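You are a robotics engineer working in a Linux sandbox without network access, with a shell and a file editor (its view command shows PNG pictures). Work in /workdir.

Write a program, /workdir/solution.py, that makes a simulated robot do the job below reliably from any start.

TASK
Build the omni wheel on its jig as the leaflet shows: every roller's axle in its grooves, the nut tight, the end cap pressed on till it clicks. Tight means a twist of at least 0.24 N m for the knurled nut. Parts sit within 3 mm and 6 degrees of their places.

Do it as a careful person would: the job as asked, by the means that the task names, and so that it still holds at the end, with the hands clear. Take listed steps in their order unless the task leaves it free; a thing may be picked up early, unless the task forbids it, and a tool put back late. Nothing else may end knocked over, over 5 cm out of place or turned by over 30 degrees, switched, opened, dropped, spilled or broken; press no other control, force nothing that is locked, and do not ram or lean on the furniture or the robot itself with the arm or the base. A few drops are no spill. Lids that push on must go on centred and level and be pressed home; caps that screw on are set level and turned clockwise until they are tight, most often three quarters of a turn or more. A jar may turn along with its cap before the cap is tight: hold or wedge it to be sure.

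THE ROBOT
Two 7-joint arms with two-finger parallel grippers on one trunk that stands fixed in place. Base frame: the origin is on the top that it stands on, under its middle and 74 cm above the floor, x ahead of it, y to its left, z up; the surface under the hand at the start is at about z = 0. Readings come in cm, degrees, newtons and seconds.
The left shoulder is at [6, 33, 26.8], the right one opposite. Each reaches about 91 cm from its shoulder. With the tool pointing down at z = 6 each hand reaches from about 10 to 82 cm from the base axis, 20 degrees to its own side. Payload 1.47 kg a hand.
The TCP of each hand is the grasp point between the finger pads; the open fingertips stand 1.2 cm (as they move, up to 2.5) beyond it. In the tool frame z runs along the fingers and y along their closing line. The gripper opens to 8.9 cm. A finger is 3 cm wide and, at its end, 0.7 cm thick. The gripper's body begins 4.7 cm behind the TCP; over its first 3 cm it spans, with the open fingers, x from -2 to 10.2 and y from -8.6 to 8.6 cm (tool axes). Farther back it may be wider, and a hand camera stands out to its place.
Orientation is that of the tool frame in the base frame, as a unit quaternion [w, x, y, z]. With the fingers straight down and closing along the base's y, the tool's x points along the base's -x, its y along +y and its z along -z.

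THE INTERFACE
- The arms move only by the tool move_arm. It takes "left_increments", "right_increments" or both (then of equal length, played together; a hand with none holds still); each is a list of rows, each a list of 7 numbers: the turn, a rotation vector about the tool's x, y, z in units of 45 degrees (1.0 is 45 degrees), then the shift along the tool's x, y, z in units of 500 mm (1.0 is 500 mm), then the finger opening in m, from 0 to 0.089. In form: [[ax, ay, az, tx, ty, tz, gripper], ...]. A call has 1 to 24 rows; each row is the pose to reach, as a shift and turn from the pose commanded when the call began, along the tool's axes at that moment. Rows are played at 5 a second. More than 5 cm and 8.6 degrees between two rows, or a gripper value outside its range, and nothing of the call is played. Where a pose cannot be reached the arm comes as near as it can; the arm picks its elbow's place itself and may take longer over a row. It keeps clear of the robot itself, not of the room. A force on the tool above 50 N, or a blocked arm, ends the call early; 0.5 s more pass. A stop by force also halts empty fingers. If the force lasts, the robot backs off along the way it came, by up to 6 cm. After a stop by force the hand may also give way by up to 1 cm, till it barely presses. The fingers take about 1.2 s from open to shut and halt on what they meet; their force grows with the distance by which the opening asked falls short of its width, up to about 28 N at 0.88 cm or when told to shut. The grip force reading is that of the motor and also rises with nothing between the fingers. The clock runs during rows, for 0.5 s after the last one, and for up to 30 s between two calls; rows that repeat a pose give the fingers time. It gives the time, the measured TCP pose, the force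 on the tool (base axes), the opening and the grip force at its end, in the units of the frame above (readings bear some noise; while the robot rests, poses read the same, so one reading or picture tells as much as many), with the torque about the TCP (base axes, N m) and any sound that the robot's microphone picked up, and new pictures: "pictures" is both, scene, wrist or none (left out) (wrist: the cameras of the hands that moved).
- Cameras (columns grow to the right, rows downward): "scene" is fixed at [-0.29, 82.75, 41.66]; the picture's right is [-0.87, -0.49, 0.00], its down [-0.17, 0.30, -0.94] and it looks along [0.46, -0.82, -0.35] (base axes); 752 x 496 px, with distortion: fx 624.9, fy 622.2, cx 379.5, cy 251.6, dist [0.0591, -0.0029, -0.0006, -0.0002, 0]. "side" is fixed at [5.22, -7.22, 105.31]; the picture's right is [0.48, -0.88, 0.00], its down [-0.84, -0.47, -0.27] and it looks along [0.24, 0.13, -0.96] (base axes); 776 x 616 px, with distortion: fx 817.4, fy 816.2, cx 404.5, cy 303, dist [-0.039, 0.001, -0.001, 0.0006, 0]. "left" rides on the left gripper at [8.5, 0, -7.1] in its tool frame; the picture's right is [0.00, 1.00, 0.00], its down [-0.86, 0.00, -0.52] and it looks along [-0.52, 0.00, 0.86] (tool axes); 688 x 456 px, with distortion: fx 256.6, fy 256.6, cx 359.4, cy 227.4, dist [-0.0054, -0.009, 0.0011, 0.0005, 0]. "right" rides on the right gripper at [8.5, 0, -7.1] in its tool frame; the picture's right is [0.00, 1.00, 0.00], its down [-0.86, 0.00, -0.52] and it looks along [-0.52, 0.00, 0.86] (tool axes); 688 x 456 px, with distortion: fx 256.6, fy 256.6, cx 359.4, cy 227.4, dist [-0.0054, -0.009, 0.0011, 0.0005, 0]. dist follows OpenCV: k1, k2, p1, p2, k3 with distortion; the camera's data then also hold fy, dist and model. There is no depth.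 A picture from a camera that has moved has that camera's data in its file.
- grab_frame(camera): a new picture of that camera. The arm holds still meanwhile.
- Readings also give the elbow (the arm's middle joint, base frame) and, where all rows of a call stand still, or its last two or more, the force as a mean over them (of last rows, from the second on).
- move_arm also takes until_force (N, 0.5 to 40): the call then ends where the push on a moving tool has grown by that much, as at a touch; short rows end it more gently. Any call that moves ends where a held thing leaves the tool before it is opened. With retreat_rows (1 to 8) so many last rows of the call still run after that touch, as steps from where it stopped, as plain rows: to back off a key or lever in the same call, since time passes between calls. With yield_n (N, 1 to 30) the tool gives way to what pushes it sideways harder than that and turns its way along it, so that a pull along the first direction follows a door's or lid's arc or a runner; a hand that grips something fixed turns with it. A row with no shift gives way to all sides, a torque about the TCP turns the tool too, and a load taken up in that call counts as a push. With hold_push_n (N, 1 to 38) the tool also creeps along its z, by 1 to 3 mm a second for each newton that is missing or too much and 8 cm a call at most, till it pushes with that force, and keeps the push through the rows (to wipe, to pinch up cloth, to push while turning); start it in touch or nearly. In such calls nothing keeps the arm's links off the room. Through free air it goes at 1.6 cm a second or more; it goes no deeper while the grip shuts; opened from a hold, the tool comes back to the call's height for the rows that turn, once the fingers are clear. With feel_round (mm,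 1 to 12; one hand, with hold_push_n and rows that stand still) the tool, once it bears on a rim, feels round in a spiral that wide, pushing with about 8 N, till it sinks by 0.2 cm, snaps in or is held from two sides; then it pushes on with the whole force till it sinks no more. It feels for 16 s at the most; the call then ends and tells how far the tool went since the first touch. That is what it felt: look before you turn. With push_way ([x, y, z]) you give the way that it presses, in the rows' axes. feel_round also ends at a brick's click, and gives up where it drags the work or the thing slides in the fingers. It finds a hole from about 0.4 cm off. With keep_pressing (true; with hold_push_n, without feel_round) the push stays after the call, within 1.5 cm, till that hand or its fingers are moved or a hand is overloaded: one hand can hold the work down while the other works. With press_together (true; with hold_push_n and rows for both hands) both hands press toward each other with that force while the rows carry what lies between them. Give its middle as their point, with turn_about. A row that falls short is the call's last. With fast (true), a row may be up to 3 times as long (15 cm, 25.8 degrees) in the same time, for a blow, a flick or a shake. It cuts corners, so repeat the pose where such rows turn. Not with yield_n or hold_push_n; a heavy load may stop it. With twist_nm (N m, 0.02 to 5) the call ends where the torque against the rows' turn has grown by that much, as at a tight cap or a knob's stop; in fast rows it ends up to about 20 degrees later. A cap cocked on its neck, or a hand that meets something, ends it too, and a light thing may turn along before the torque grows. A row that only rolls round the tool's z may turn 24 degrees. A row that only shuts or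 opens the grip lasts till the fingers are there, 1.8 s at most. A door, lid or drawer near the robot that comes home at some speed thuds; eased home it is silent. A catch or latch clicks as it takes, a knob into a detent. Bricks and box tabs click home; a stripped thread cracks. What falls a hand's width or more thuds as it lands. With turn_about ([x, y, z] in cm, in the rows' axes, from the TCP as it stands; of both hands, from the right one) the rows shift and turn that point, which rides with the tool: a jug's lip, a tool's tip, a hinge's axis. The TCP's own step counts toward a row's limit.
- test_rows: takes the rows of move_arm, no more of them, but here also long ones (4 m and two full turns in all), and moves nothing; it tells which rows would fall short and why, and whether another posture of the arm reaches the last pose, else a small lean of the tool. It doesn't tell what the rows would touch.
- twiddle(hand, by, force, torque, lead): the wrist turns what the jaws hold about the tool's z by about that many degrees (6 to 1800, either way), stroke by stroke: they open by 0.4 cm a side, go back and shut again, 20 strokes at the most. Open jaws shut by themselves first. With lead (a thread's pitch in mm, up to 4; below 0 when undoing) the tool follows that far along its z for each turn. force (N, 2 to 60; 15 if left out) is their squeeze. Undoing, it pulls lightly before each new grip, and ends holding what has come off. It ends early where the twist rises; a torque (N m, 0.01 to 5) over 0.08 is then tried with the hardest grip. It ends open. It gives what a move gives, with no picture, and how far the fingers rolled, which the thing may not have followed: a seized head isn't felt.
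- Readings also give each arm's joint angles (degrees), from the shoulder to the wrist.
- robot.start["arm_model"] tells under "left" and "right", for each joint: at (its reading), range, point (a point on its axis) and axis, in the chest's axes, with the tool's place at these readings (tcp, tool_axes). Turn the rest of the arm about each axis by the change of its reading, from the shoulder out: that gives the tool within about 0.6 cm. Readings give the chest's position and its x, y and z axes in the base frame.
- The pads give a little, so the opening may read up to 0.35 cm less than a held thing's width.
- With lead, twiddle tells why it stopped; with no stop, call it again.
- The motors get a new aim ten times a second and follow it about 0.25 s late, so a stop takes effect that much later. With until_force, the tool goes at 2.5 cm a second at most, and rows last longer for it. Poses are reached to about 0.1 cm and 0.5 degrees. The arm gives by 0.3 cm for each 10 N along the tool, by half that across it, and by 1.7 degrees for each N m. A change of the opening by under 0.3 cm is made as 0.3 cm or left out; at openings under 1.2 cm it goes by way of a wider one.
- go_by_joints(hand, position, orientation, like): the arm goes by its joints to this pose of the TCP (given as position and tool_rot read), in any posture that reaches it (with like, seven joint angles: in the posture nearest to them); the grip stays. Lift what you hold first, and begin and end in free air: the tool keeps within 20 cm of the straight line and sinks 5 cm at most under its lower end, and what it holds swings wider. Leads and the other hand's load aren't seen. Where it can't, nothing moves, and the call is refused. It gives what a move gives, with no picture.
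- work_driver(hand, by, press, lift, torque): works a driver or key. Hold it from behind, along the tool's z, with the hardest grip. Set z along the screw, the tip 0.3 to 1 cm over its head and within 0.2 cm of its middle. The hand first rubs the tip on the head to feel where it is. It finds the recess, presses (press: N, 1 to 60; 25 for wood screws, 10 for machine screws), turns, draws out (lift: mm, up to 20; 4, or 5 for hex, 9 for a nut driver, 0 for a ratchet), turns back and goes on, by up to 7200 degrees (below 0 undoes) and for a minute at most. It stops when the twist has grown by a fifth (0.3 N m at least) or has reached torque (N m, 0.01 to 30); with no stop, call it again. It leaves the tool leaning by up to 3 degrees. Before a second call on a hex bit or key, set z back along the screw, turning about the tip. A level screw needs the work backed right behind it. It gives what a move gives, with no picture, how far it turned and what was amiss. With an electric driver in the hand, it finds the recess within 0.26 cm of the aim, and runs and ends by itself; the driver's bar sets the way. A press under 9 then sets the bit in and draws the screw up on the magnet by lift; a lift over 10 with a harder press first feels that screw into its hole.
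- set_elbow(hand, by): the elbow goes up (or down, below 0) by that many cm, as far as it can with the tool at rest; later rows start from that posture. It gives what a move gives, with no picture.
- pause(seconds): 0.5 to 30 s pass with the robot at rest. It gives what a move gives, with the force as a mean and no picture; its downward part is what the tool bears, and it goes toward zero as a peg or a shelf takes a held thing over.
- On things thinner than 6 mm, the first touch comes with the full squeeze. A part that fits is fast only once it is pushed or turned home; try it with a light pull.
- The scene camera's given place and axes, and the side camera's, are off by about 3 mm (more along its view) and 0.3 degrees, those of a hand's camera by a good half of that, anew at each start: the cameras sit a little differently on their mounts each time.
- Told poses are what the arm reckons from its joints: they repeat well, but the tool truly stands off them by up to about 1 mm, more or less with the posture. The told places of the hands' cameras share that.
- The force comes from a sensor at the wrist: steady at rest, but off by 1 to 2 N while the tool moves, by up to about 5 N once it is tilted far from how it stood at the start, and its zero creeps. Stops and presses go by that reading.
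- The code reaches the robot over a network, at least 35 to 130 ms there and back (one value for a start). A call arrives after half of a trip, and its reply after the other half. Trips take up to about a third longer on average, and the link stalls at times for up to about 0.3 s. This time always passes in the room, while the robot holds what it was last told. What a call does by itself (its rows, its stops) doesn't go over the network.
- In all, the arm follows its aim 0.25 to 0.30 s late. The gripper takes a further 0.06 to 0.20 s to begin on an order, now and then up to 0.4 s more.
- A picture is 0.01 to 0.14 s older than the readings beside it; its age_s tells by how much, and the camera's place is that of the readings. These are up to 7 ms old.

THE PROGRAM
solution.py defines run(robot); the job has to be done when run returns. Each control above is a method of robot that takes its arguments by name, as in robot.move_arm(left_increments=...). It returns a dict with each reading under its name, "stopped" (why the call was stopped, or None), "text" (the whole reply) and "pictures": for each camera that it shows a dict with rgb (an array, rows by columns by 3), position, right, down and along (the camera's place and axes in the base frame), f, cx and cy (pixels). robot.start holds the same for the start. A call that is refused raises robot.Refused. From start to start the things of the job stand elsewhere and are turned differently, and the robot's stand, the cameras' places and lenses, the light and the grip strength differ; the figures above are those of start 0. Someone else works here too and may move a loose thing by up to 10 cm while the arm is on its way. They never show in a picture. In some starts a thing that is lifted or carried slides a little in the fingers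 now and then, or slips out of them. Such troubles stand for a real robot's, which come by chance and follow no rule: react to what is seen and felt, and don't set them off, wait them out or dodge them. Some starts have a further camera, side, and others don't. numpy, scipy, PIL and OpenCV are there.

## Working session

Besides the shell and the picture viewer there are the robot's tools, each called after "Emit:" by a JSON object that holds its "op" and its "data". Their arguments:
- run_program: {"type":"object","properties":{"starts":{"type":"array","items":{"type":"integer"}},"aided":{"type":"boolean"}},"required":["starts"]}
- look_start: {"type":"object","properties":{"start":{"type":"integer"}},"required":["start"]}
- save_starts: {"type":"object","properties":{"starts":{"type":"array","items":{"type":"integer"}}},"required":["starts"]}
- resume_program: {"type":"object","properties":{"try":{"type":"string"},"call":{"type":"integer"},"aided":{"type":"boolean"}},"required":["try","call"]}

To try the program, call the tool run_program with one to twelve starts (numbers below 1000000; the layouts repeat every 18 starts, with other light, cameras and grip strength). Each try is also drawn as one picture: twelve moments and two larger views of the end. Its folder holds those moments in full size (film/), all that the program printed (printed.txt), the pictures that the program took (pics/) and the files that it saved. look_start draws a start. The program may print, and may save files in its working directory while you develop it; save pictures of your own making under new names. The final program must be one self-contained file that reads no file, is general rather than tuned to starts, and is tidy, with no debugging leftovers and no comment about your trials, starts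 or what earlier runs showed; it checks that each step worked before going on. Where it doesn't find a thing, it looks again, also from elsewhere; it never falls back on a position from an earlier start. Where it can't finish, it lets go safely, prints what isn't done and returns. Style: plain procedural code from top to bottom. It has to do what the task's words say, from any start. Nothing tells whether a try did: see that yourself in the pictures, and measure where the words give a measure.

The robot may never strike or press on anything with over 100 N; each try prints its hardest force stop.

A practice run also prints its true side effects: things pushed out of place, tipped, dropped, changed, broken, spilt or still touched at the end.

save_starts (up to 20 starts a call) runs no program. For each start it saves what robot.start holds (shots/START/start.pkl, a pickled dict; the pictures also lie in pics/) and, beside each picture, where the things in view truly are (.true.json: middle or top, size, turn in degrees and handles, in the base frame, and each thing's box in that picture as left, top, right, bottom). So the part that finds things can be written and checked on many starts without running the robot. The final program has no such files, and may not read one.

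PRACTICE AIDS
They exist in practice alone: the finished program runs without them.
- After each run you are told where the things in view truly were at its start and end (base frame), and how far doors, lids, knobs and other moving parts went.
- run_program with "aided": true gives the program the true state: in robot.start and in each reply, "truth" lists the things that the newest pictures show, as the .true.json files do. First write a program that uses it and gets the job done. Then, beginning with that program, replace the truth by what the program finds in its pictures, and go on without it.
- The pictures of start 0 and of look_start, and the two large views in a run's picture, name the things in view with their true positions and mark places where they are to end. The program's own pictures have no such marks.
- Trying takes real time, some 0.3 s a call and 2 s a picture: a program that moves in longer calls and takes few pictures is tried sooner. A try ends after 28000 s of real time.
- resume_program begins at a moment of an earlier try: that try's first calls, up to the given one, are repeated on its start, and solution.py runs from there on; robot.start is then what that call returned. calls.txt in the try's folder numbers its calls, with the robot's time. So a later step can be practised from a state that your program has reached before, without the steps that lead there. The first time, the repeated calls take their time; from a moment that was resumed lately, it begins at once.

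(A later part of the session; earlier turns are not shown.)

```bash
cd /workdir && ls && wc -l src/*.py dev/*.py && cat src/a_base.py src/b_shapes.py
```

```text
__pycache__
dev
pics
runs
shots
solution.py
src
start0
   73 src/a_base.py
  160 src/b_shapes.py
  203 src/c_arms.py
   91 src/d_camera.py
  179 src/e_fit.py
   92 src/f_survey.py
  131 src/g_pick.py
  110 src/h_place.py
   23 src/z_run.py
   83 dev/base.py
   37 dev/c1.py
   13 dev/c2.py
   21 dev/c3.py
   14 dev/e1.py
   28 dev/e2.py
   26 dev/e3.py
   11 dev/e4.py
    8 dev/g1.py
   69 dev/hooks.py
   33 dev/k1.py
   13 dev/k2.py
   27 dev/k3.py
   10 dev/k4.py
  135 dev/kin.py
   23 dev/lib.py
    9 dev/m1.py
    7 dev/m2.py
   13 dev/m3.py
   10 dev/m4.py
   17 dev/m5.py
  168 dev/meas.py
   21 dev/rect.py
   14 dev/sheet.py
    4 dev/show.py
 1876 total
"""Builds the omni wheel on its jig. Lengths are in cm, angles in degrees, poses are 4 x 4 matrices."""
import functools
import itertools
import math

import cv2
import numpy as np
from numpy.linalg import inv, norm
from scipy.spatial.transform import Rotation

HANDS = ("left", "right")
DOWN = np.diag([-1.0, 1.0, -1.0, 1.0])  # fingers down, camera looking along x
NOW = {}     # the robot, its newest readings, and for each hand its opening and what it holds
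ARM = {}     # kinematics of each arm
MOUNT = {}   # pose of each hand's camera in its tool frame
ROOM = {}    # the wall on the right and the leaflet
THINGS = []  # what has been found: kind, pose, and whether it is built in


# ---------------------------------------------------------------- poses

def pose(place=(0, 0, 0), yaw=0, pitch=0, roll=0):
    T = np.eye(4)
    T[:3, :3] = Rotation.from_euler("ZYX", [yaw, pitch, roll], degrees=True).as_matrix()
    T[:3, 3] = place
    return T


def put(T, points):
    return np.asarray(points) @ T[:3, :3].T + T[:3, 3]


def nudged(T, step, axes=np.eye(3)):
    """T shifted by step[:3] and turned about its own origin by step[3:], both along the given axes."""
    step = np.r_[step, np.zeros(6 - len(step))]
    out = T.copy()
    out[:3, 3] += axes @ step[:3]
    out[:3, :3] = Rotation.from_rotvec(axes @ step[3:], degrees=True).as_matrix() @ T[:3, :3]
    return out


def raised(T, height):
    return nudged(T, [0, 0, height])


def step_between(A, B, axes=np.eye(3)):
    """The step that nudges A into B."""
    turn = Rotation.from_matrix(B[:3, :3] @ A[:3, :3].T).as_rotvec(degrees=True)
    return np.r_[axes.T @ (B[:3, 3] - A[:3, 3]), axes.T @ turn]


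def yaw_of(T):
    return math.degrees(math.atan2(T[1, 0], T[0, 0]))


def tool(hand):
    T = pose(NOW["reply"][hand + "_position"] + NOW[hand]["offset"])
    T[:3, :3] = Rotation.from_quat(np.roll(NOW["reply"][hand + "_tool_rot"], -1)).as_matrix()
    return T


def joints(hand):
    return np.array(NOW["reply"][hand + "_joint angles"], float)


def width(hand):
    return NOW["reply"][hand + "_width"]


def other(hand):
    return HANDS[hand == "left"]


# ---------------------------------------------------------------- shapes of the parts and the gripper

CELL = 0.025
SEAT = 4.84  # from the wheel's axis to a roller's axle


def circle(radius, count=48):
    angle = np.arange(count) * 2 * np.pi / count
    return np.c_[np.cos(angle), np.sin(angle)] * np.reshape(radius, (-1, 1))


def oblong(x, y, offset=(0, 0)):
    return np.array([[x, y], [-x, y], [-x, -y], [x, -y]]) + offset


def star(yaw, grooves=False):
    """Outline of a spider's layer with a notch for a roller toward yaw."""
    groove = [(4.6, 2.42), (4.6, 3.06), (5.07, 3.06), (5.07, 2.42)] * grooves
    half = np.array([(1.99, 1.1), (3.39, 2.42), *groove, (5.38, 2.42), (5.38, 3.09)])
    arm = np.vstack([half, [(4.3, 4.3)], half[::-1, ::-1]])
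    return np.vstack([arm @ pose(yaw=yaw + 90 * k)[:2, :2].T for k in range(4)])


def spider(low, high, yaw, grooves=False):
    hole, floor = oblong(1.14, 1.14), high - 0.39 * grooves
    return [(star(yaw), low, floor, hole)] + [(star(yaw, True), floor, high, hole)] * grooves


def barrel(z):
    return 1.39 - 0.48 * (z / 2.33) ** 2


# Each thing as flat slabs (outline, bottom, top, hole) and turned pieces (radius against height, bore).
SLABS = {
    "jig": [(oblong(5.37, 5.37), 0, 0.81, None), (oblong(0.44, 0.44), 2.68, 4.09, None)],
    "hub": [(oblong(1.085, 1.085), 0.58, 5.89, None)],
    "inner spider": spider(0, 1.65, 0, True),
    "middle spider": spider(0, 1.27, 0) + spider(1.27, 2.92, 45, True),
    "outer spider": spider(0, 0.88, 45),
    "nut": [(circle([1.79, 1.59] * 12, 24), 0, 1.38, circle(0.64, 24))],
    "rest": [(oblong(2.5, 0.8), 0, 1.0, None)],
    "tray": [(oblong(9.2, 3.2), 0, 0.3, None)] + [(oblong(9.2, 0.4, (0, y)), 0.3, 2.2, None) for y in (-2.8, 2.8)],
}
TURNED = {
    "jig": [([(2.2, 0.81), (2.2, 2.68)], 0)],
    "hub": [([(2.3, 0), (2.3, 0.58)], 0), ([(0.5, 5.89), (0.5, 9.06)], 0)],
    "washer": [([(1.9, 0), (1.9, 0.4)], 0.64)],
    "rest": [([(0.5, 1.0), (0.5, 1.7)], 0)],
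    "cap": [([(1.1, 0), (1.1, 1.16)], 0), ([(1.1, 1.16), (0.7, 1.6)], 0)],
    "roller": [([(barrel(z), z) for z in np.linspace(-2.33, 2.33, 15)], 0),
               ([(0.15, -3.0), (0.15, -2.33)], 0), ([(0.15, 2.33), (0.15, 3.0)], 0)],
}


def line_points(a, b):
    count = max(1, int(norm(b - a) / 0.2))
    points = a + ((np.arange(count) + 0.5) / count)[:, None] * (b - a)
    return np.c_[points, np.tile((b - a) / norm(b - a), (count, 1))]


def solid_at(model, points):
    cell = np.clip((points - model["low"]) / CELL + 0.5, 0, model["last"]).astype(np.intp)
    return (model["plan"][cell[..., 1], cell[..., 0]] & model["levels"][cell[..., 2]]) > 0


@functools.cache
def shape(kind):
    """A thing's volume, its sharp edges (point and direction), its round flanks and points all over its skin."""
    slabs, edges, flanks = list(SLABS.get(kind, [])), [], []
    rims = [(loop, z) for outline, low, high, hole in slabs for loop in (outline, hole) for z in (low, high)]
    for outline, low, high, hole in slabs:
        for corner in [*outline, *(hole if hole is not None and len(hole) == 4 else [])]:
            edges.append(line_points(np.r_[corner, low], np.r_[corner, high]))
    for profile, bore in TURNED.get(kind, []):
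        hole = circle(bore, 24) if bore else None
        rims += [(loop, z) for r, z in (profile[0], profile[-1]) for loop in (circle(r, int(10 + 22 * r)), hole)]
        for (r0, z0), (r1, z1) in itertools.pairwise(profile):
            slabs.append((circle(min(r0, r1)), z0, z1, hole))
            flanks += [(r, z, (r1 - r0) / (z1 - z0)) for r, z, *_ in line_points(np.array([r0, z0]), np.array([r1, z1]))]
    corners = np.array([(*p, z) for outline, low, high, _ in slabs for p in outline for z in (low, high)])
    model = {"low": corners.min(0) - 0.1, "high": corners.max(0) + 0.1, "flanks": np.reshape(flanks, (-1, 3)),
             "frame": pose(pitch=90 * (kind == "roller"))}
    size = np.ceil((model["high"] - model["low"]) / CELL).astype(int)
    model.update(last=size - 1, plan=np.zeros(size[1::-1], np.uint32), levels=np.zeros(size[2], np.uint32))
    heights = model["low"][2] + CELL * np.arange(size[2])
    for bit, (outline, low, high, hole) in enumerate(slabs):
        loops = [np.round((loop - model["low"][:2]) / CELL).astype(np.int32) for loop in (outline, hole) if loop is not None]
        mask = cv2.erode(cv2.fillPoly(np.zeros(size[1::-1], np.uint8), loops, 1), np.ones((3, 3)))
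        model["plan"] |= mask.astype(np.uint32) << bit
        model["levels"] |= ((heights > low - 0.001) & (heights < high + 0.001)).astype(np.uint32) << bit
    level = np.vstack([line_points(np.r_[a, z], np.r_[b, z]) for loop, z in rims if loop is not None
                       for a, b in zip(loop, np.roll(loop, -1, 0))])
    across = np.cross(level[:, 3:], [0, 0, 0.09])
    around = sum(solid_at(model, level[:, :3] + s * across + [0, 0, up]) for s in (-1, 1) for up in (-0.09, 0.09))
    model["edges"] = np.vstack(edges + [level[(around % 2 == 1) | (kind in ("roller", "cap"))]])
    grid = np.stack(np.meshgrid(*[np.arange(a + 0.16, b, 0.22) for a, b in zip(model["low"], model["high"])]), -1)
    grid = grid[solid_at(model, grid)]
    buried = np.all([solid_at(model, grid + d) for d in 0.23 * np.r_[np.eye(3), -np.eye(3)]], 0)
    model["skin"] = np.unique(np.vstack([grid[~buried], model["edges"][:, :3]]).round(2), axis=0)
    return model


def skin(thing):
    model = shape(thing["kind"])
    return put(thing["pose"] @ model["frame"], model["skin"])


def outline(kind, T, eye):
    """Points and directions of the edges that the thing may show to this eye."""
    model = shape(kind)
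    T = T @ model["frame"]
    eye, (r, z, slope), edges = put(inv(T), eye), model["flanks"].T, [model["edges"]]
    spread = (r + slope * (eye[2] - z)) / max(1e-6, norm(eye[:2]))
    for side in (1, -1):
        angle = math.atan2(eye[1], eye[0]) + side * np.arccos(np.clip(spread, -1, 1))
        points = np.c_[r * np.cos(angle), r * np.sin(angle), z]
        along = np.cross(np.c_[np.cos(angle), np.sin(angle), -slope], points - eye)
        edges.append(np.c_[points, along / norm(along, axis=1)[:, None]][abs(spread) < 1])
    edges = np.vstack(edges)
    return put(T, edges[:, :3]), edges[:, 3:] @ T[:3, :3].T


def crossing(points, eye, low, high):
    """Where the sight lines from points (0) to the eye (1) enter and leave a box."""
    ray = eye - points + 1e-9
    a, b = (low - points) / ray, (high - points) / ray
    return np.maximum(np.minimum(a, b).max(-1), 0), np.minimum(np.maximum(a, b).min(-1), 1)


def hides(kind, T, points, eye):
    model = shape(kind)
    back = inv(T @ model["frame"])
    points, eye = put(back, points), put(back, eye)
    enter, leave = crossing(points, eye, model["low"], model["high"])
    enter = np.maximum(enter, 0.06 / norm(eye - points, axis=1))
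    hidden = leave > enter
    share = enter[hidden, None] + (leave - enter)[hidden, None] * np.linspace(0, 1, 40) ** 1.5
    hidden[hidden] = solid_at(model, points[hidden, None] + share[..., None] * (eye - points[hidden, None])).any(1)
    return hidden


def fingertip(opening):
    """How far the fingertips stand beyond the TCP; they swing on links."""
    return math.sqrt(5.7 ** 2 - (opening / 2 - 0.75) ** 2) - 3.17


def gripper_boxes(opening):
    """The gripper as boxes in the tool frame: their low corners and their high corners."""
    y, z = opening / 2, fingertip(opening)
    knuckle = 5.2 + 0.4 * opening
    half = [(-1.5, y, z - 1.4, 1.5, y + 0.72, z), (-1.5, y, z - 4.6, 1.5, y + 1.3, z - 1.4),
            (-2, 0, -7.5, 2, knuckle, -4.3), (-2.8, 0, -18, 2.8, 5.2, -6.5)]
    for k in range(4):
        out, depth = np.interp([k, k + 1], [0, 4], [y + 1.3, knuckle]), np.interp(k, [0, 4], [z - 3.7, -4.3])
        half.append((-1.7, out[0] - 1.5, -4.3, 1.7, out[1], depth))
    boxes = np.array(half + [(a, -e, c, d, -b, f) for a, b, c, d, e, f in half]
                     + [(6.8, -1.6, -10, 10.3, 1.6, -5.5), (2, -1, -14, 7, 1, -8.5), (-5, -2, -18, -2, 2, -7)])
    return boxes[:, :3], boxes[:, 3:]
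```

```bash
cd /workdir && cat src/c_arms.py src/d_camera.py
```

```text
# ---------------------------------------------------------------- arms

# Balls that enclose the right arm (the left is its mirror): link, place from the shoulder at zero angles, radius.
LINK_BALLS = np.array([
    [1, 0, 7, 0, 5.2], [1, 0, 7, 8, 5.2], [1, 0, 3.5, 13, 5], [1, 0, 0, 18, 5], [2, 2, 0, 24, 5],
    [2, 5.25, 0, 29.3, 5.2], [3, 5.25, -8, 29.3, 5.5], [3, 1.5, -7.5, 35, 5.2], [3, -2.5, -4, 41, 4.8],
    [3, -2.5, 0, 46, 4.5], [4, -2.5, -1, 52, 4.3], [4, -2.5, -5, 58, 4], [4, -2.5, -6, 63.5, 4.3],
    [5, -2.5, 0, 63.5, 4.3], [5, -10.1, 0, 62, 4.5], [5, -10.1, 0, 68, 4.3]])
TOOL_BALLS = np.array([[0, 0, -14, 4.3], [0, 0, -8.5, 4], [8.7, 0, -8, 2.3], [5.5, 0, -10.5, 1.5],
                       [-3.5, 0, -10, 2.3], [0, 4.5, -6, 2.2], [0, -4.5, -6, 2.2], [0, 0, 0, 2.5]])
RADII = np.r_[LINK_BALLS[:, 4], TOOL_BALLS[:, 3]]
HIGH = 20  # height of the TCP at which a hand and its load pass over everything on the table


def load_arms(start):
    chest, axes = np.array(start["chest position"], float), np.array(start["chest axes"], float).T
    for hand, told in start["arm_model"].items():
        axis = np.array(told["axis"]) @ axes.T
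        ARM[hand] = {"at": np.array(told["at"]), "range": np.array(told["range"]).T,
                     "point": np.array(told["point"]) @ axes.T + chest, "axis": axis / norm(axis, axis=1)[:, None],
                     "tcp": axes @ told["tcp"] + chest, "tool": axes @ np.array(told["tool_axes"]).T}
        point, axis, tcp, R, _ = [part[0] for part in forward(hand, np.zeros((1, 7)))]
        ARM[hand].update(at=np.zeros(7), point=point, axis=axis, tcp=tcp, tool=R,
                         balls=point[0] + LINK_BALLS[:, 1:4] * [1, 1 if hand == "right" else -1, 1])


def forward(hand, q):
    """Joint points, joint axes, TCP, tool axes and link turns for the postures q (n x 7)."""
    arm, n = ARM[hand], len(q)
    R, shift = np.tile(np.eye(3), (n, 1, 1)), np.zeros((n, 3))
    points, axes, turns = np.empty((n, 7, 3)), np.empty((n, 7, 3)), np.empty((n, 7, 3, 3))
    angles = np.radians(q - arm["at"])[..., None, None]
    for i, (point, (x, y, z)) in enumerate(zip(arm["point"], arm["axis"])):
        points[:, i], axes[:, i] = R @ point + shift, R @ arm["axis"][i]
        K = np.array([[0, -z, y], [z, 0, -x], [-y, x, 0]])
        R = turns[:, i] = R @ (np.eye(3) + np.sin(angles[:, i]) * K + (1 - np.cos(angles[:, i])) * (K @ K))
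        shift = points[:, i] - R @ point
    return points, axes, R @ arm["tcp"] + shift, R @ arm["tool"], turns


def reach(hand, q, T, rounds):
    """Moves the postures q by the least joint motion to the tool pose T; also tells which got there."""
    for _ in range(rounds):
        points, axes, tcp, R, _ = forward(hand, q)
        miss = np.c_[(T[:3, 3] - tcp) / 30, Rotation.from_matrix(T[:3, :3] @ R.transpose(0, 2, 1)).as_rotvec()]
        J = np.concatenate([np.cross(axes, tcp[:, None] - points) / 30, axes], 2)
        dq = np.degrees(J @ np.linalg.solve(J.transpose(0, 2, 1) @ J + 1e-3 * np.eye(6), miss[..., None]))[..., 0]
        q = np.clip(q + dq * np.minimum(1, 25 / (abs(dq).max(1, keepdims=True) + 1e-9)), *ARM[hand]["range"])
    return q, norm(miss, axis=1) < 3e-3


def arm_balls(hand, q):
    points, _, tcp, R, turns = forward(hand, q)
    k = LINK_BALLS[:, 0].astype(int)
    links = points[:, k] + np.einsum("nkij,kj->nki", turns[:, k], ARM[hand]["balls"] - ARM[hand]["point"][k])
    return np.concatenate([links, tcp[:, None] + TOOL_BALLS[:, :3] @ R.transpose(0, 2, 1)], 1)


def rod_distance(points, a, b):
    a, along = np.array(a, float), np.subtract(b, a)
    t = np.clip((points - a) @ along / (along @ along), 0, 1)
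    return norm(points - a - t[..., None] * along, axis=-1)


def room_distance(points):
    """Distance of points from the walls, the leaflet and the robot's camera mast with its foot and plate."""
    x, y, z = np.moveaxis(put(inv(ROOM["leaflet"]), points), -1, 0)
    board = np.maximum.reduce([0.587 * z - 0.81 * x, abs(y) - 21, z - 26.5])
    foot = np.maximum(norm(points[..., :2] - [-0.6, 0], axis=-1) - 5.5, points[..., 2] - 8)
    plate = abs(points - [-3, 0, 9.7]) - [10, 2.5, 1.4]
    return np.minimum.reduce([board, 20.5 - x, points[..., 1] - ROOM["wall"], foot,
                              norm(np.maximum(plate, 0), axis=-1) + np.minimum(plate.max(-1), 0),
                              rod_distance(points, [-1, 0, 11], [-19, 0, 80]) - 2.3])


def arm_clearance(hand, q):
    """For each posture, the least gap between the arm and the room, the robot and the parts' height.
    Down among the parts the gripper is left to gripper_gap()."""
    balls, links = arm_balls(hand, q), len(LINK_BALLS)
    gap = room_distance(balls)
    gap[:, links:] += np.where(balls[:, -1:, 2] < HIGH - 3, 6, 1)
    gap[:, :links] = np.minimum(gap[:, :links], balls[:, :links, 2] - 11)
    for side in HANDS:
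        shoulder, k = ARM[side]["point"][0], 8 * (side == hand)
        gap[:, k:] = np.minimum(gap[:, k:], rod_distance(balls[:, k:], shoulder * [1, 1, 0], shoulder) - 5.2)
    gap[:, 12:] = np.minimum(gap[:, 12:], (norm(balls[:, 12:, None] - balls[:, None, :4], axis=-1) - RADII[:4]).min(2))
    return (gap - RADII).min(1)


def gap_between_arms(hand, q, q_other):
    apart = norm(arm_balls(hand, q)[:, :, None] - arm_balls(other(hand), q_other[None])[0], axis=-1)
    return (apart - RADII - RADII[:, None]).min((1, 2))


def posture_cost(hand, q):
    low, high = ARM[hand]["range"]
    slack, gap = np.minimum(q - low, high - q) - [0, 0, 0, 6, 0, 0, 0], arm_clearance(hand, q)
    return ((np.maximum(0, 15 - slack) ** 2).sum(1) / 10 + 3 * np.maximum(0, 5 - gap) ** 2
            + 1000 * ((gap < 0.5) | (slack.min(1) < 3)))


def postures(hand, poses):
    """Postures for the first pose from which the arm follows the others, best first, with their costs."""
    aim = poses[0][:3, 3] - ARM[hand]["point"][0]
    bearing = math.degrees(math.atan2(aim[1], aim[0])) * (1 if hand == "right" else -1)
    seeds = [[bearing + swing, lift, -swing * k, 130, -0.3 * swing, 70, roll] for swing in range(-100, 101, 20)
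             for lift, k in ((-20, 1), (20, 1), (-50, 0.7)) for roll in (-100, 100)]
    first, ok = reach(hand, np.array([joints(hand)] + seeds), poses[0], 24)
    q = first = first[ok]
    if not len(q):
        return q, np.zeros(0)
    cost = posture_cost(hand, q)
    for T in poses[1:]:
        q, ok = reach(hand, q, T, 7)
        cost = np.maximum(cost, posture_cost(hand, q) + 1000 * ~ok)
    cost += (abs(first[:, 2]) + abs(first[:, 4])) / 20 + abs(first - joints(hand)).sum(1) / 60
    order = [i for i in np.argsort(cost) if cost[i] < 1000]
    return first[order], cost[order]


def call(name, **arguments):
    NOW["reply"] = getattr(NOW["robot"], name)(**arguments)
    return NOW["reply"]


def move(hand, T, opening=None, step=3.0, rest=0, **options):
    """Moves the tool along a straight line to T, or holds it still for None. Tells why it stopped early, if so."""
    if opening is not None:
        NOW[hand]["opening"] = opening
    while True:
        here = tool(hand)
        way = np.zeros(6) if T is None else step_between(here, T, here[:3, :3])
        count = max(1, math.ceil(max(norm(way[:3]) / step, norm(way[3:]) / 7)))
        shares = np.minimum(1, np.arange(1, count + rest + 1) / count)[:24]
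        rows = [[*(way[3:] * s / 45), *(way[:3] * s / 50), NOW[hand]["opening"] / 100] for s in shares]
        reply = call("move_arm", **{hand + "_increments": np.array(rows).tolist()}, **options)
        if reply["stopped"] or count <= 24 or norm(step_between(here, tool(hand))) < 1:
            return reply["stopped"]


def settle(hand, T):
    """Takes out what a move has left of its way to T."""
    for _ in range(3):
        miss = step_between(tool(hand), T)
        if norm(miss[:3]) < 0.025 and norm(miss[3:]) < 0.25:
            break
        move(hand, T)


def grip(hand, opening):
    move(hand, None, opening, rest=2)


def lift(hand):
    here = tool(hand)
    if here[2, 3] < HIGH - 0.5:
        return move(hand, raised(here, HIGH - here[2, 3]))


def swing(hand, poses):
    """Goes by the joints to the first pose, in a posture that suits the others too, if a clear way exists."""
    start = joints(hand)
    for q in postures(hand, poses)[0][:25]:
        way = start + np.linspace(0, 1, 21)[:, None] * (q - start)
        gap = np.minimum(arm_clearance(hand, way), gap_between_arms(hand, way, joints(other(hand))) - 1.5)
        heights = forward(hand, way)[2][:, 2]
        if gap.min() < min(1, gap[0] - 0.1, gap[-1] - 0.1) or gap[-1] < 0.5 or heights.min() < HIGH - 2.5:
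            continue
        try:
            call("go_by_joints", hand=hand, position=(poses[0][:3, 3] - NOW[hand]["offset"]).tolist(), like=q.tolist(),
                 orientation=np.roll(Rotation.from_matrix(poses[0][:3, :3]).as_quat(), 1).tolist())
            return True
        except NOW["robot"].Refused:
            continue
    return False


def rest_pose(hand):
    return pose([33, 37 if hand == "left" else -33, 33]) @ DOWN


def park(hand):
    if norm(tool(hand)[:3, 3] - rest_pose(hand)[:3, 3]) > 1:
        lift(hand)
        swing(hand, [rest_pose(hand)])


def above(T):
    return raised(T, max(0, HIGH - T[2, 3]))


def travel(hand, *poses):
    """Brings the tool over the table to above the first pose, ready to go on through all of them."""
    park(other(hand))
    lift(hand)
    poses = [above(poses[0]), *poses]
    if not swing(hand, poses):
        park(hand)
        if not swing(hand, poses):
            return False
    return norm(step_between(tool(hand), poses[0])[:3]) < 1


# ---------------------------------------------------------------- pictures

def told_camera(picture):
    T = pose(picture["position"])
    T[:3, :3] = Rotation.from_matrix(np.array([picture["right"], picture["down"], picture["along"]]).T).as_matrix()
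    return T


def load_cameras(start):
    for hand in HANDS:
        MOUNT[hand] = inv(tool(hand)) @ told_camera(start["pictures"][hand])
        NOW[hand]["told mount"] = MOUNT[hand]


def gradients(image):
    return [cv2.Sobel(image, -1, dx, 1 - dx, ksize=3, scale=1 / 8) for dx in (1, 0)]


def edge_field(image, floor):
    """Direction of the edges as a vector at twice their angle: of length 1 at clear edges, 0 on even ground."""
    gx, gy = gradients(image)
    xx, yy, xy = [(a * b).sum(2) for a, b in ((gx, gx), (gy, gy), (gx, gy))]
    return np.dstack([xx - yy, 2 * xy]) / (xx + yy + (floor * (image.mean(2) + 0.15)) ** 2)[..., None]


def between(values, low, high, soft):
    return np.clip(np.minimum(values - low, high - values) / soft + 0.5, 0, 1)


def colour_maps(hand, image):
    """How well each pixel fits each colour, judged against the table as this hand's camera first saw it."""
    level = np.log(image + 0.03)
    red, blue, light = level[..., 0] - level[..., 1], level[..., 2] - level[..., 1], level.mean(2)
    if "table" not in NOW[hand]:
        counts, bins = np.histogram(red[:len(red) // 2], 100, (-0.5, 0.5))
        table = abs(red - bins[counts.argmax()] - 0.005) < 0.03
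        NOW[hand]["table"] = [np.median(channel[table]) for channel in (red, blue, light)]
    red, blue = red - NOW[hand]["table"][0], blue - NOW[hand]["table"][1]
    table = between(red, -0.1, 0.065, 0.04) * between(blue, -0.12, 0.12, 0.05)
    light = light - (np.median(light[table > 0.9]) if table.mean() > 0.05 else NOW[hand]["table"][2])
    neutral = between(red, 0.065, 0.24, 0.04) * between(blue, -0.06, 0.3, 0.05)
    return {"table": table, "grey": neutral * between(light, -0.55, 9, 0.2), "dark": neutral * between(light, -9, -0.42, 0.2),
            "wood": between(red, 0.21, 0.5, 0.05) * between(blue, -0.5, -0.04, 0.05), "blue": between(blue, 0.38, 9, 0.2),
            "orange": between(red, 0.48, 1.1, 0.1) * between(blue, -9, -0.22, 0.1),
            "red": between(red, 0.55, 9, 0.2) * between(blue, -0.22, 0.3, 0.1)}


def make_view(hand, picture):
    T = tool(hand)
    T[:3, :3] = told_camera(picture)[:3, :3] @ NOW[hand]["told mount"][:3, :3].T
    image = cv2.GaussianBlur(picture["rgb"].astype(np.float32) / 255, (0, 0), 0.7)
    return {"hand": hand, "tool": T, "opening": width(hand), "lens": picture, "image": image,
            "gradients": gradients(image), "colours": colour_maps(hand, image)}


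def look(hand):
    return make_view(hand, NOW["robot"].grab_frame(camera=hand)["pictures"][hand])


def camera(view):
    return view["tool"] @ MOUNT[view["hand"]]


def project(view, points):
    lens = view["lens"]
    x, y, z = np.moveaxis(put(inv(camera(view)), points), -1, 0)
    x, y = [np.clip(c / np.maximum(z, 1e-3), -1.7, 1.7) for c in (x, y)]
    k1, k2, p1, p2, k3 = lens["dist"]
    r2 = np.minimum(x * x + y * y, 3.2)
    scale = 1 + r2 * (k1 + r2 * (k2 + r2 * k3))
    return np.stack([lens["f"] * (x * scale + 2 * p1 * x * y + p2 * (r2 + 2 * x * x)) + lens["cx"],
                     lens["fy"] * (y * scale + 2 * p2 * x * y + p1 * (r2 + 2 * y * y)) + lens["cy"]], -1)


def sample(image, pixels):
    pixels = pixels.astype(np.float32)
    return cv2.remap(image, pixels if pixels.ndim == 3 else pixels[None], None, cv2.INTER_LINEAR).reshape(
        *pixels.shape[:-1], *image.shape[2:])


def in_sight(view, points):
    """Whether points lie in the picture and not behind the gripper."""
    pixels = project(view, points)
    seen = np.all((pixels > 4) & (pixels < np.array(view["image"].shape[1::-1]) - 5), -1)
    low, high = gripper_boxes(view["opening"])
    enter, leave = crossing(put(inv(view["tool"]), points[seen])[:, None], MOUNT[view["hand"]][:3, 3],
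                            low[:-3] - [0.1, 0, 0], high[:-3] + [0.1, 0, 0.1])
    seen[seen] = ~(leave > enter).any(1)
    return seen
```

```bash
cd /workdir && cat src/e_fit.py src/f_survey.py
```

```text
# ---------------------------------------------------------------- fitting shapes to pictures

COLOUR = {"jig": "grey", "hub": "grey", "inner spider": "blue", "middle spider": "grey", "outer spider": "orange",
          "roller": "dark", "washer": "grey", "nut": "dark", "cap": "red", "tray": "wood", "rest": "wood"}


def visible(thing, view, points, others):
    eye, seen = camera(view)[:3, 3], in_sight(view, points)
    for blocker in {id(t): t for t in [thing, *others]}.values():
        if rod_distance(blocker["pose"][:3, 3], thing["pose"][:3, 3], eye) < 14:
            seen[seen] = ~hides(blocker["kind"], blocker["pose"], points[seen], eye)
    return seen


def visible_edges(thing, view, others):
    """Pairs of close points along the edges that the view shows of a thing, in the thing's own frame."""
    points, along = outline(thing["kind"], thing["pose"], camera(view)[:3, 3])
    seen = visible(thing, view, points, others)
    return put(inv(thing["pose"]), np.stack([points, points + 0.2 * along])[:, seen])


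def edges_in_picture(view, T, pairs):
    """Pixels, normals and weights of edge points."""
    pixels, ahead = project(view, put(T, pairs))
    length = norm(ahead - pixels, axis=1) + 1e-6
    return pixels, (ahead - pixels)[:, ::-1] * [-1, 1] / length[:, None], np.minimum(length / 3, 1)


def nearest_edges(view, colour, pixels, normals, span):
    """How far along its normal each pixel is from a like edge of the picture, and whether there is one."""
    offsets = np.linspace(-span, span, int(5 * span) + 3)
    spots = pixels[:, None] + offsets[:, None] * normals[:, None]
    gx, gy = [sample(g, spots) for g in view["gradients"]]
    nx, ny = normals.T[:, :, None, None]
    across, along = norm(gx * nx + gy * ny, axis=2), norm(gy * nx - gx * ny, axis=2)
    contrast = across / (sample(view["image"], spots).mean(2) + 0.15)
    side = np.maximum(*[sample(view["colours"][colour], spots + s * normals[:, None]) for s in (-2, 2)])
    merit = np.sqrt(contrast) * (side + 0.3) * np.exp(-offsets ** 2 / (0.7 * span ** 2))
    merit *= (contrast > 0.025) & (along < 0.5 * across)
    merit = merit[:, 1:-1] * (across[:, 1:-1] > across[:, :-2]) * (across[:, 1:-1] >= across[:, 2:])
    rows, k = np.arange(len(pixels)), merit.argmax(1) + 1
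    wide = max(1, round(0.8 / (offsets[1] - offsets[0])))
    a, b, c = [across[rows, np.clip(k + d, 0, len(offsets) - 1)] for d in (-wide, 0, wide)]
    shift = np.clip(0.5 * (a - c) / np.minimum(a - 2 * b + c, -1e-9), -0.6, 0.6)
    return offsets[k] + shift * wide * (offsets[1] - offsets[0]), merit.max(1) > 0


def pixel_rates(view, points, centre, axes):
    """How the pixels of points move for each of the six steps of nudged() about a centre."""
    rate = np.stack([project(view, points + d) - project(view, points - d) for d in 0.01 * np.eye(3)], -1) / 0.02
    return np.concatenate([rate @ axes, np.radians(np.cross((points - centre)[:, None], rate)) @ axes], -1)


def fit(groups, views, slack, others=(), axes=np.eye(3), error=0.3, calibrate=False):
    """Fits groups of things, each moving as one, to the views. slack: how far they may be off in the six steps
    of nudged(); error: how far their edges may be off. With calibrate, the camera's mount is fitted as well."""
    hand, things = views[0]["hand"], [(6 * i, thing, thing["pose"]) for i, group in enumerate(groups) for thing in group]
    slack = np.r_[np.tile(slack, len(groups)), np.array([0.3, 0.3, 0.3, 0.4, 0.4, 0.4]) * calibrate] + 1e-5
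    steps, mount, others = np.zeros(len(slack)), MOUNT[hand], [*others, *(thing for _, thing, _ in things)]
    for stage, share in enumerate([1, 1, 0.7, 0.5, 0.3, 0.2, 0, 0]):
        if stage in (0, 4):
            sights = [(i, thing, view, visible_edges(thing, view, others)) for i, thing, _ in things for view in views]
        H, g = np.diag(slack ** -2), -steps / slack ** 2
        for i, thing, view, pairs in sights:
            if pairs.shape[1] < 8:
                continue
            eye, T, points = camera(view), thing["pose"], put(thing["pose"], pairs[0])
            span = max(1.6, share * error * view["lens"]["f"] / norm(T[:3, 3] - eye[:3, 3]))
            pixels, normals, weight = edges_in_picture(view, T, pairs)
            miss, found = nearest_edges(view, COLOUR[thing["kind"]], pixels, normals, span)
            J = np.zeros((len(miss), len(steps)))
            J[:, i:i + 6] = np.einsum("nk,nkj->nj", normals, pixel_rates(view, points, T[:3, 3], axes))
            if calibrate:
                J[:, -6:] = -np.einsum("nk,nkj->nj", normals, pixel_rates(view, points, eye[:3, 3], eye[:3, :3]))
            weight = weight * found / (1 + (miss / (span / 3)) ** 2) / math.sqrt(1 + weight.sum() / 10) / 0.35 ** 2
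            H, g = H + J.T @ (J * weight[:, None]), g + J.T @ (miss * weight)
        steps += np.linalg.solve(H, g)
        for i, thing, start in things:
            thing["pose"] = nudged(start, steps[i:i + 6], axes)
        MOUNT[hand] = nudged(mount, steps[-6:], mount[:3, :3])


def agreement(thing, views, others=()):
    """From 0 to 1: how far the views show the thing's edges and its colour where its pose puts them."""
    colour, sums = COLOUR[thing["kind"]], np.zeros(4)
    for view in views:
        pairs, points = visible_edges(thing, view, others), skin(thing)
        points = points[::1 + len(points) // 500]
        points = points[visible(thing, view, points + 0.012 * (camera(view)[:3, 3] - points), others)]
        if pairs.shape[1] and len(points):
            pixels, normals, weight = edges_in_picture(view, thing["pose"], pairs)
            miss, found = nearest_edges(view, colour, pixels, normals, 2)
            tint = sample(view["colours"][colour], project(view, points)).mean()
            sums += [weight @ (found * between(miss, -1.1, 1.1, 0.6)), weight.sum(), tint * weight.sum(), 1]
    return sums[0] / (sums[1] + 3) * min(1, sums[2] / (sums[1] + 1e-6) / 0.5)


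# ---------------------------------------------------------------- finding things on the table

PIXEL = 0.2
BARREL = np.array([(s * z, s * barrel(z)) for s in (1, -1) for z in np.linspace(-2.33, 2.33, 9)])
# Faces seen from above (height, outlines), the turn after which they repeat, and the height of the thing's origin.
FACES = {
    "jig": ([(0.81, [oblong(5.37, 5.37)])], 90, 0),
    "hub": ([(0.58, [circle(2.3)]), (5.89, [circle(1.2)]), (9.06, [circle(0.5)])], 5, 0),
    "inner spider": ([(1.65, [star(0), oblong(1.14, 1.14)])], 90, 0),
    "middle spider": ([(2.92, [star(45), oblong(1.14, 1.14)])], 90, 0),
    "outer spider": ([(0.88, [star(45), oblong(1.14, 1.14)])], 90, 0),
    "roller": ([(1.7, [BARREL])], 180, 1.7),
    "washer": ([(1.4, [circle(1.9), circle(0.6)])], 5, 1.0),
    "nut": ([(1.1, [circle(1.72)])], 5, 0),
    "cap": ([(0.9, [circle(1.1)])], 5, 0),
    "tray": ([(1.5, [oblong(9.2, 3.2)])], 180, 0),
}


def plan_view(views, colour, height, low, high):
    """The views laid onto a level plane: a map of one colour, and the edge field."""
    xs, ys = [np.arange(a, b, PIXEL) for a, b in zip(low, high)]
    grid = np.dstack([*np.meshgrid(xs, ys), np.full((len(ys), len(xs)), height)])
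    maps, total = np.zeros(grid.shape, np.float32), 1e-3
    for view in views:
        coarse, eye = cv2.resize(grid, None, fx=0.25, fy=0.25), camera(view)[:3, 3]
        weight = cv2.erode(in_sight(view, coarse).astype(np.float32), np.ones((3, 3)))
        weight *= (20 * (eye[2] - height)) ** 2 / norm(coarse - eye, axis=2) ** 4
        weight, pixels = cv2.resize(weight, grid.shape[1::-1])[..., None], project(view, grid)
        maps += weight * np.dstack([sample(view["colours"][colour], pixels), edge_field(sample(view["image"], pixels), 0.06)])
        total = total + weight
    return maps / total


def template(loops, yaw):
    """Weights that score a plan view for a face: its colour inside and not around it, and its edges."""
    half = int(max(norm(loop, axis=1).max() for loop in loops) / PIXEL) + 5
    loops = [np.round((loop @ pose(yaw=yaw)[:2, :2].T / PIXEL + half + 0.375) * 4).astype(np.int32) for loop in loops]
    mask = cv2.resize(cv2.fillPoly(np.zeros((8 * half + 4,) * 2, np.float32), loops, 1), (2 * half + 1,) * 2,
                      interpolation=cv2.INTER_AREA)
    ring = cv2.dilate(mask, np.ones((7, 7))) - mask
    field = edge_field(np.dstack([cv2.GaussianBlur(mask, (0, 0), 0.8) / 10] * 3), 0.1)
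    return np.dstack([mask / mask.sum() - 0.5 * ring / ring.sum(), field / norm(field, axis=2).sum()])


def candidates(kind, views, low, high, count, level=0):
    """The likeliest poses of a kind of thing within a rectangle of the table."""
    faces, period, origin = FACES[kind]
    low, high, yaws = np.subtract(low, 9), np.add(high, 9), np.arange(0, period, 10 if kind == "roller" else 5)
    scores = []
    for height, loops in faces:
        maps = plan_view(views, COLOUR[kind], height + level, low, high)
        scores.append([sum(cv2.filter2D(maps[..., c], -1, weights[..., c]) for c in range(3))
                       for weights in [template(loops, yaw) for yaw in yaws]])
    scores = (np.mean(scores, 0) + np.min(scores, 0))[:, 45:-45, 45:-45] / 2
    best, found = scores.max(0), []
    while len(found) < count and best.max() > 0.25:
        row, column = np.unravel_index(best.argmax(), best.shape)
        place = [*(low + 9 + PIXEL * np.array([column, row])), origin + level]
        found.append({"kind": kind, "pose": pose(place, yaws[scores[:, row, column].argmax()]), "score": best.max()})
        cv2.circle(best, (int(column), int(row)), int((5 if kind == "tray" else 2) / PIXEL), 0, -1)
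    return found


def refine(thing, views, error=0.4):
    """Fits a thing that lies loose and tells how well the views agree with it."""
    others = [t for t in THINGS if t is not thing]
    views = sorted(views, key=lambda view: norm((camera(view) - thing["pose"])[:3, 3])
                   + 99 * (not in_sight(view, thing["pose"][None, :3, 3])[0]))[:3]
    if thing["kind"] == "roller":
        fit([[thing]], views, [0.5, 0.5, 0.5, 0, 12, 10], others, pose(yaw=yaw_of(thing["pose"]))[:3, :3], error)
        return agreement(thing, views, others)
    trials = [{**thing, "pose": nudged(thing["pose"], [0, 0, 0, 0, 0, turn])}
              for turn in {"hub": range(0, 90, 15), "nut": (0, 15)}.get(thing["kind"], [0])]
    for trial in trials:
        fit([[trial]], views, [0.5, 0.5, 0, 0, 0, 8], others, error=error)
        trial["merit"] = agreement(trial, views, others)
    best = max(trials, key=lambda t: t["merit"])
    thing["pose"] = best["pose"]
    return best["merit"]


# ---------------------------------------------------------------- survey

WANTED = {"jig": 1, "tray": 2, "inner spider": 1, "middle spider": 1, "outer spider": 1, "roller": 8,
          "washer": 1, "nut": 1, "cap": 1, "hub": 1}
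SURE = 0.38  # agreement from which a thing counts as seen


def known(kind):
    return [thing for thing in THINGS if thing["kind"] == kind]


def apart(a, b):
    return norm(a["pose"][:2, 3] - b["pose"][:2, 3])


def survey_views(x, yaw):
    views = []
    for hand, y in zip(["left"] * 3 + ["right"] * 3, (5, 21, 37, -5, -20, -35)):
        if travel(hand, pose([x, y, 29], yaw, 26) @ DOWN):
            views.append(look(hand))
    return views


def measure_room(views):
    """Finds where the table ends at the wall on the right and at the leaflet's foot."""
    table = plan_view(views, "table", 0, (15, -85), (70, 45))[..., 0]
    rows = np.flatnonzero(table[:, :int(25 / PIXEL)].mean(1) > 0.5)
    strip = cv2.blur(table, (1, int(42 / PIXEL)), borderType=cv2.BORDER_REPLICATE)[int(65 / PIXEL):int(105 / PIXEL)]
    column = np.argmax(strip.min(0) < 0.1)
    row = strip[:, min(column + 3, strip.shape[1] - 1)].argmin()
    ROOM.update(wall=-85 + PIXEL * rows[0], leaflet=pose([15 + PIXEL * column - 0.4, -20 + PIXEL * row, 0]))


def detect(kind, views, low, high, count, level=0):
    """Adds up to so many things of a kind that the views show in a rectangle of the table and that aren't known."""
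    found = []
    for thing in candidates(kind, views, low, high, count + len(known(kind)) + 2, level):
        if len(found) < count and room_distance(thing["pose"][:3, 3]) > 0 and all(apart(thing, t) > 1.5 for t in known(kind)):
            merit = refine(thing, views)
            log("detect", kind, describe(thing), "score %.2f merit %.2f" % (thing["score"], merit))  # dbg
            if merit > SURE and all(apart(thing, t) > 1.5 for t in known(kind)):
                found.append(thing)
                THINGS.append(thing)
    return found


def add_rest(washer, views):
    """The wooden rest under the washer shows by its two ends."""
    yaws = range(0, 180, 5)
    ends = np.array([put(pose(washer["pose"][:3, 3], yaw), oblong(2.25, 0.55) @ np.eye(2, 3)) for yaw in yaws])
    wood = sum(sample(view["colours"]["wood"], project(view, ends)) * in_sight(view, ends) for view in views).sum(1)
    THINGS.append({"kind": "rest", "pose": pose(washer["pose"][:3, 3] * [1, 1, 0], yaws[wood.argmax()])})


def calibrate(hand, survey):
    """Finds the true mount of a hand's camera from looks at the jig from all round; gives the jig's pose by it."""
    jig, near = known("jig")[0], []
    for yaw in (0, -90, 180, 90) if hand == "left" else (0, 90, 180, -90):
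        T = pose(jig["pose"][:3, 3], yaw) @ pose([3, 0, 14]) @ DOWN
        if travel(hand, T) and not move(hand, T):
            near.append(look(hand))
    views, marks = near + [view for view in survey if view["hand"] == hand], [dict(jig)]
    for thing in [dict(t) for t in THINGS if "spider" in t["kind"]]:
        fit([[thing]], near, [0.3, 0.3, 0, 0, 0, 2], error=0.5)
        if agreement(thing, near) > 0.3:
            marks.append(thing)
    for error in (0.5, 0.15):
        fit([[t] for t in marks], views, [0.3, 0.3, 0, 0, 0, 2], known("roller"), error=error, calibrate=True)
    log("calibrate", hand, len(near), step_between(NOW[hand]["told mount"], MOUNT[hand], MOUNT[hand][:3, :3]).round(3),  # dbg
        [(describe(t), round(agreement(t, near), 2)) for t in marks])  # dbg
    return marks[0]["pose"]


def survey():
    """Finds the room, the jig and the parts, and brings both hands and their cameras into one frame."""
    ROOM.update(wall=-53.0, leaflet=pose([43, 0, 0]))
    views, low, high = survey_views(31, 0), (-3, -58), (56, 52)
    measure_room(views)
    for kind, count in WANTED.items():
        THINGS.extend(candidates(kind, views, low, high, count) if kind == "jig" or "spider" in kind else [])
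    jigs = [calibrate(hand, views) for hand in HANDS]
    for hand, jig in zip(HANDS, jigs):
        NOW[hand]["offset"] = (np.mean(jigs, 0) - jig)[:3, 3]
    for view in views:
        view["tool"] = nudged(view["tool"], NOW[view["hand"]]["offset"])
    THINGS[:] = [{"kind": "jig", "pose": nudged(jigs[0], step_between(*jigs) / 2), "built": True}]
    for kind, count in list(WANTED.items())[1:]:
        detect(kind, views, low, high, count)
    for washer in known("washer"):
        add_rest(washer, views)
```

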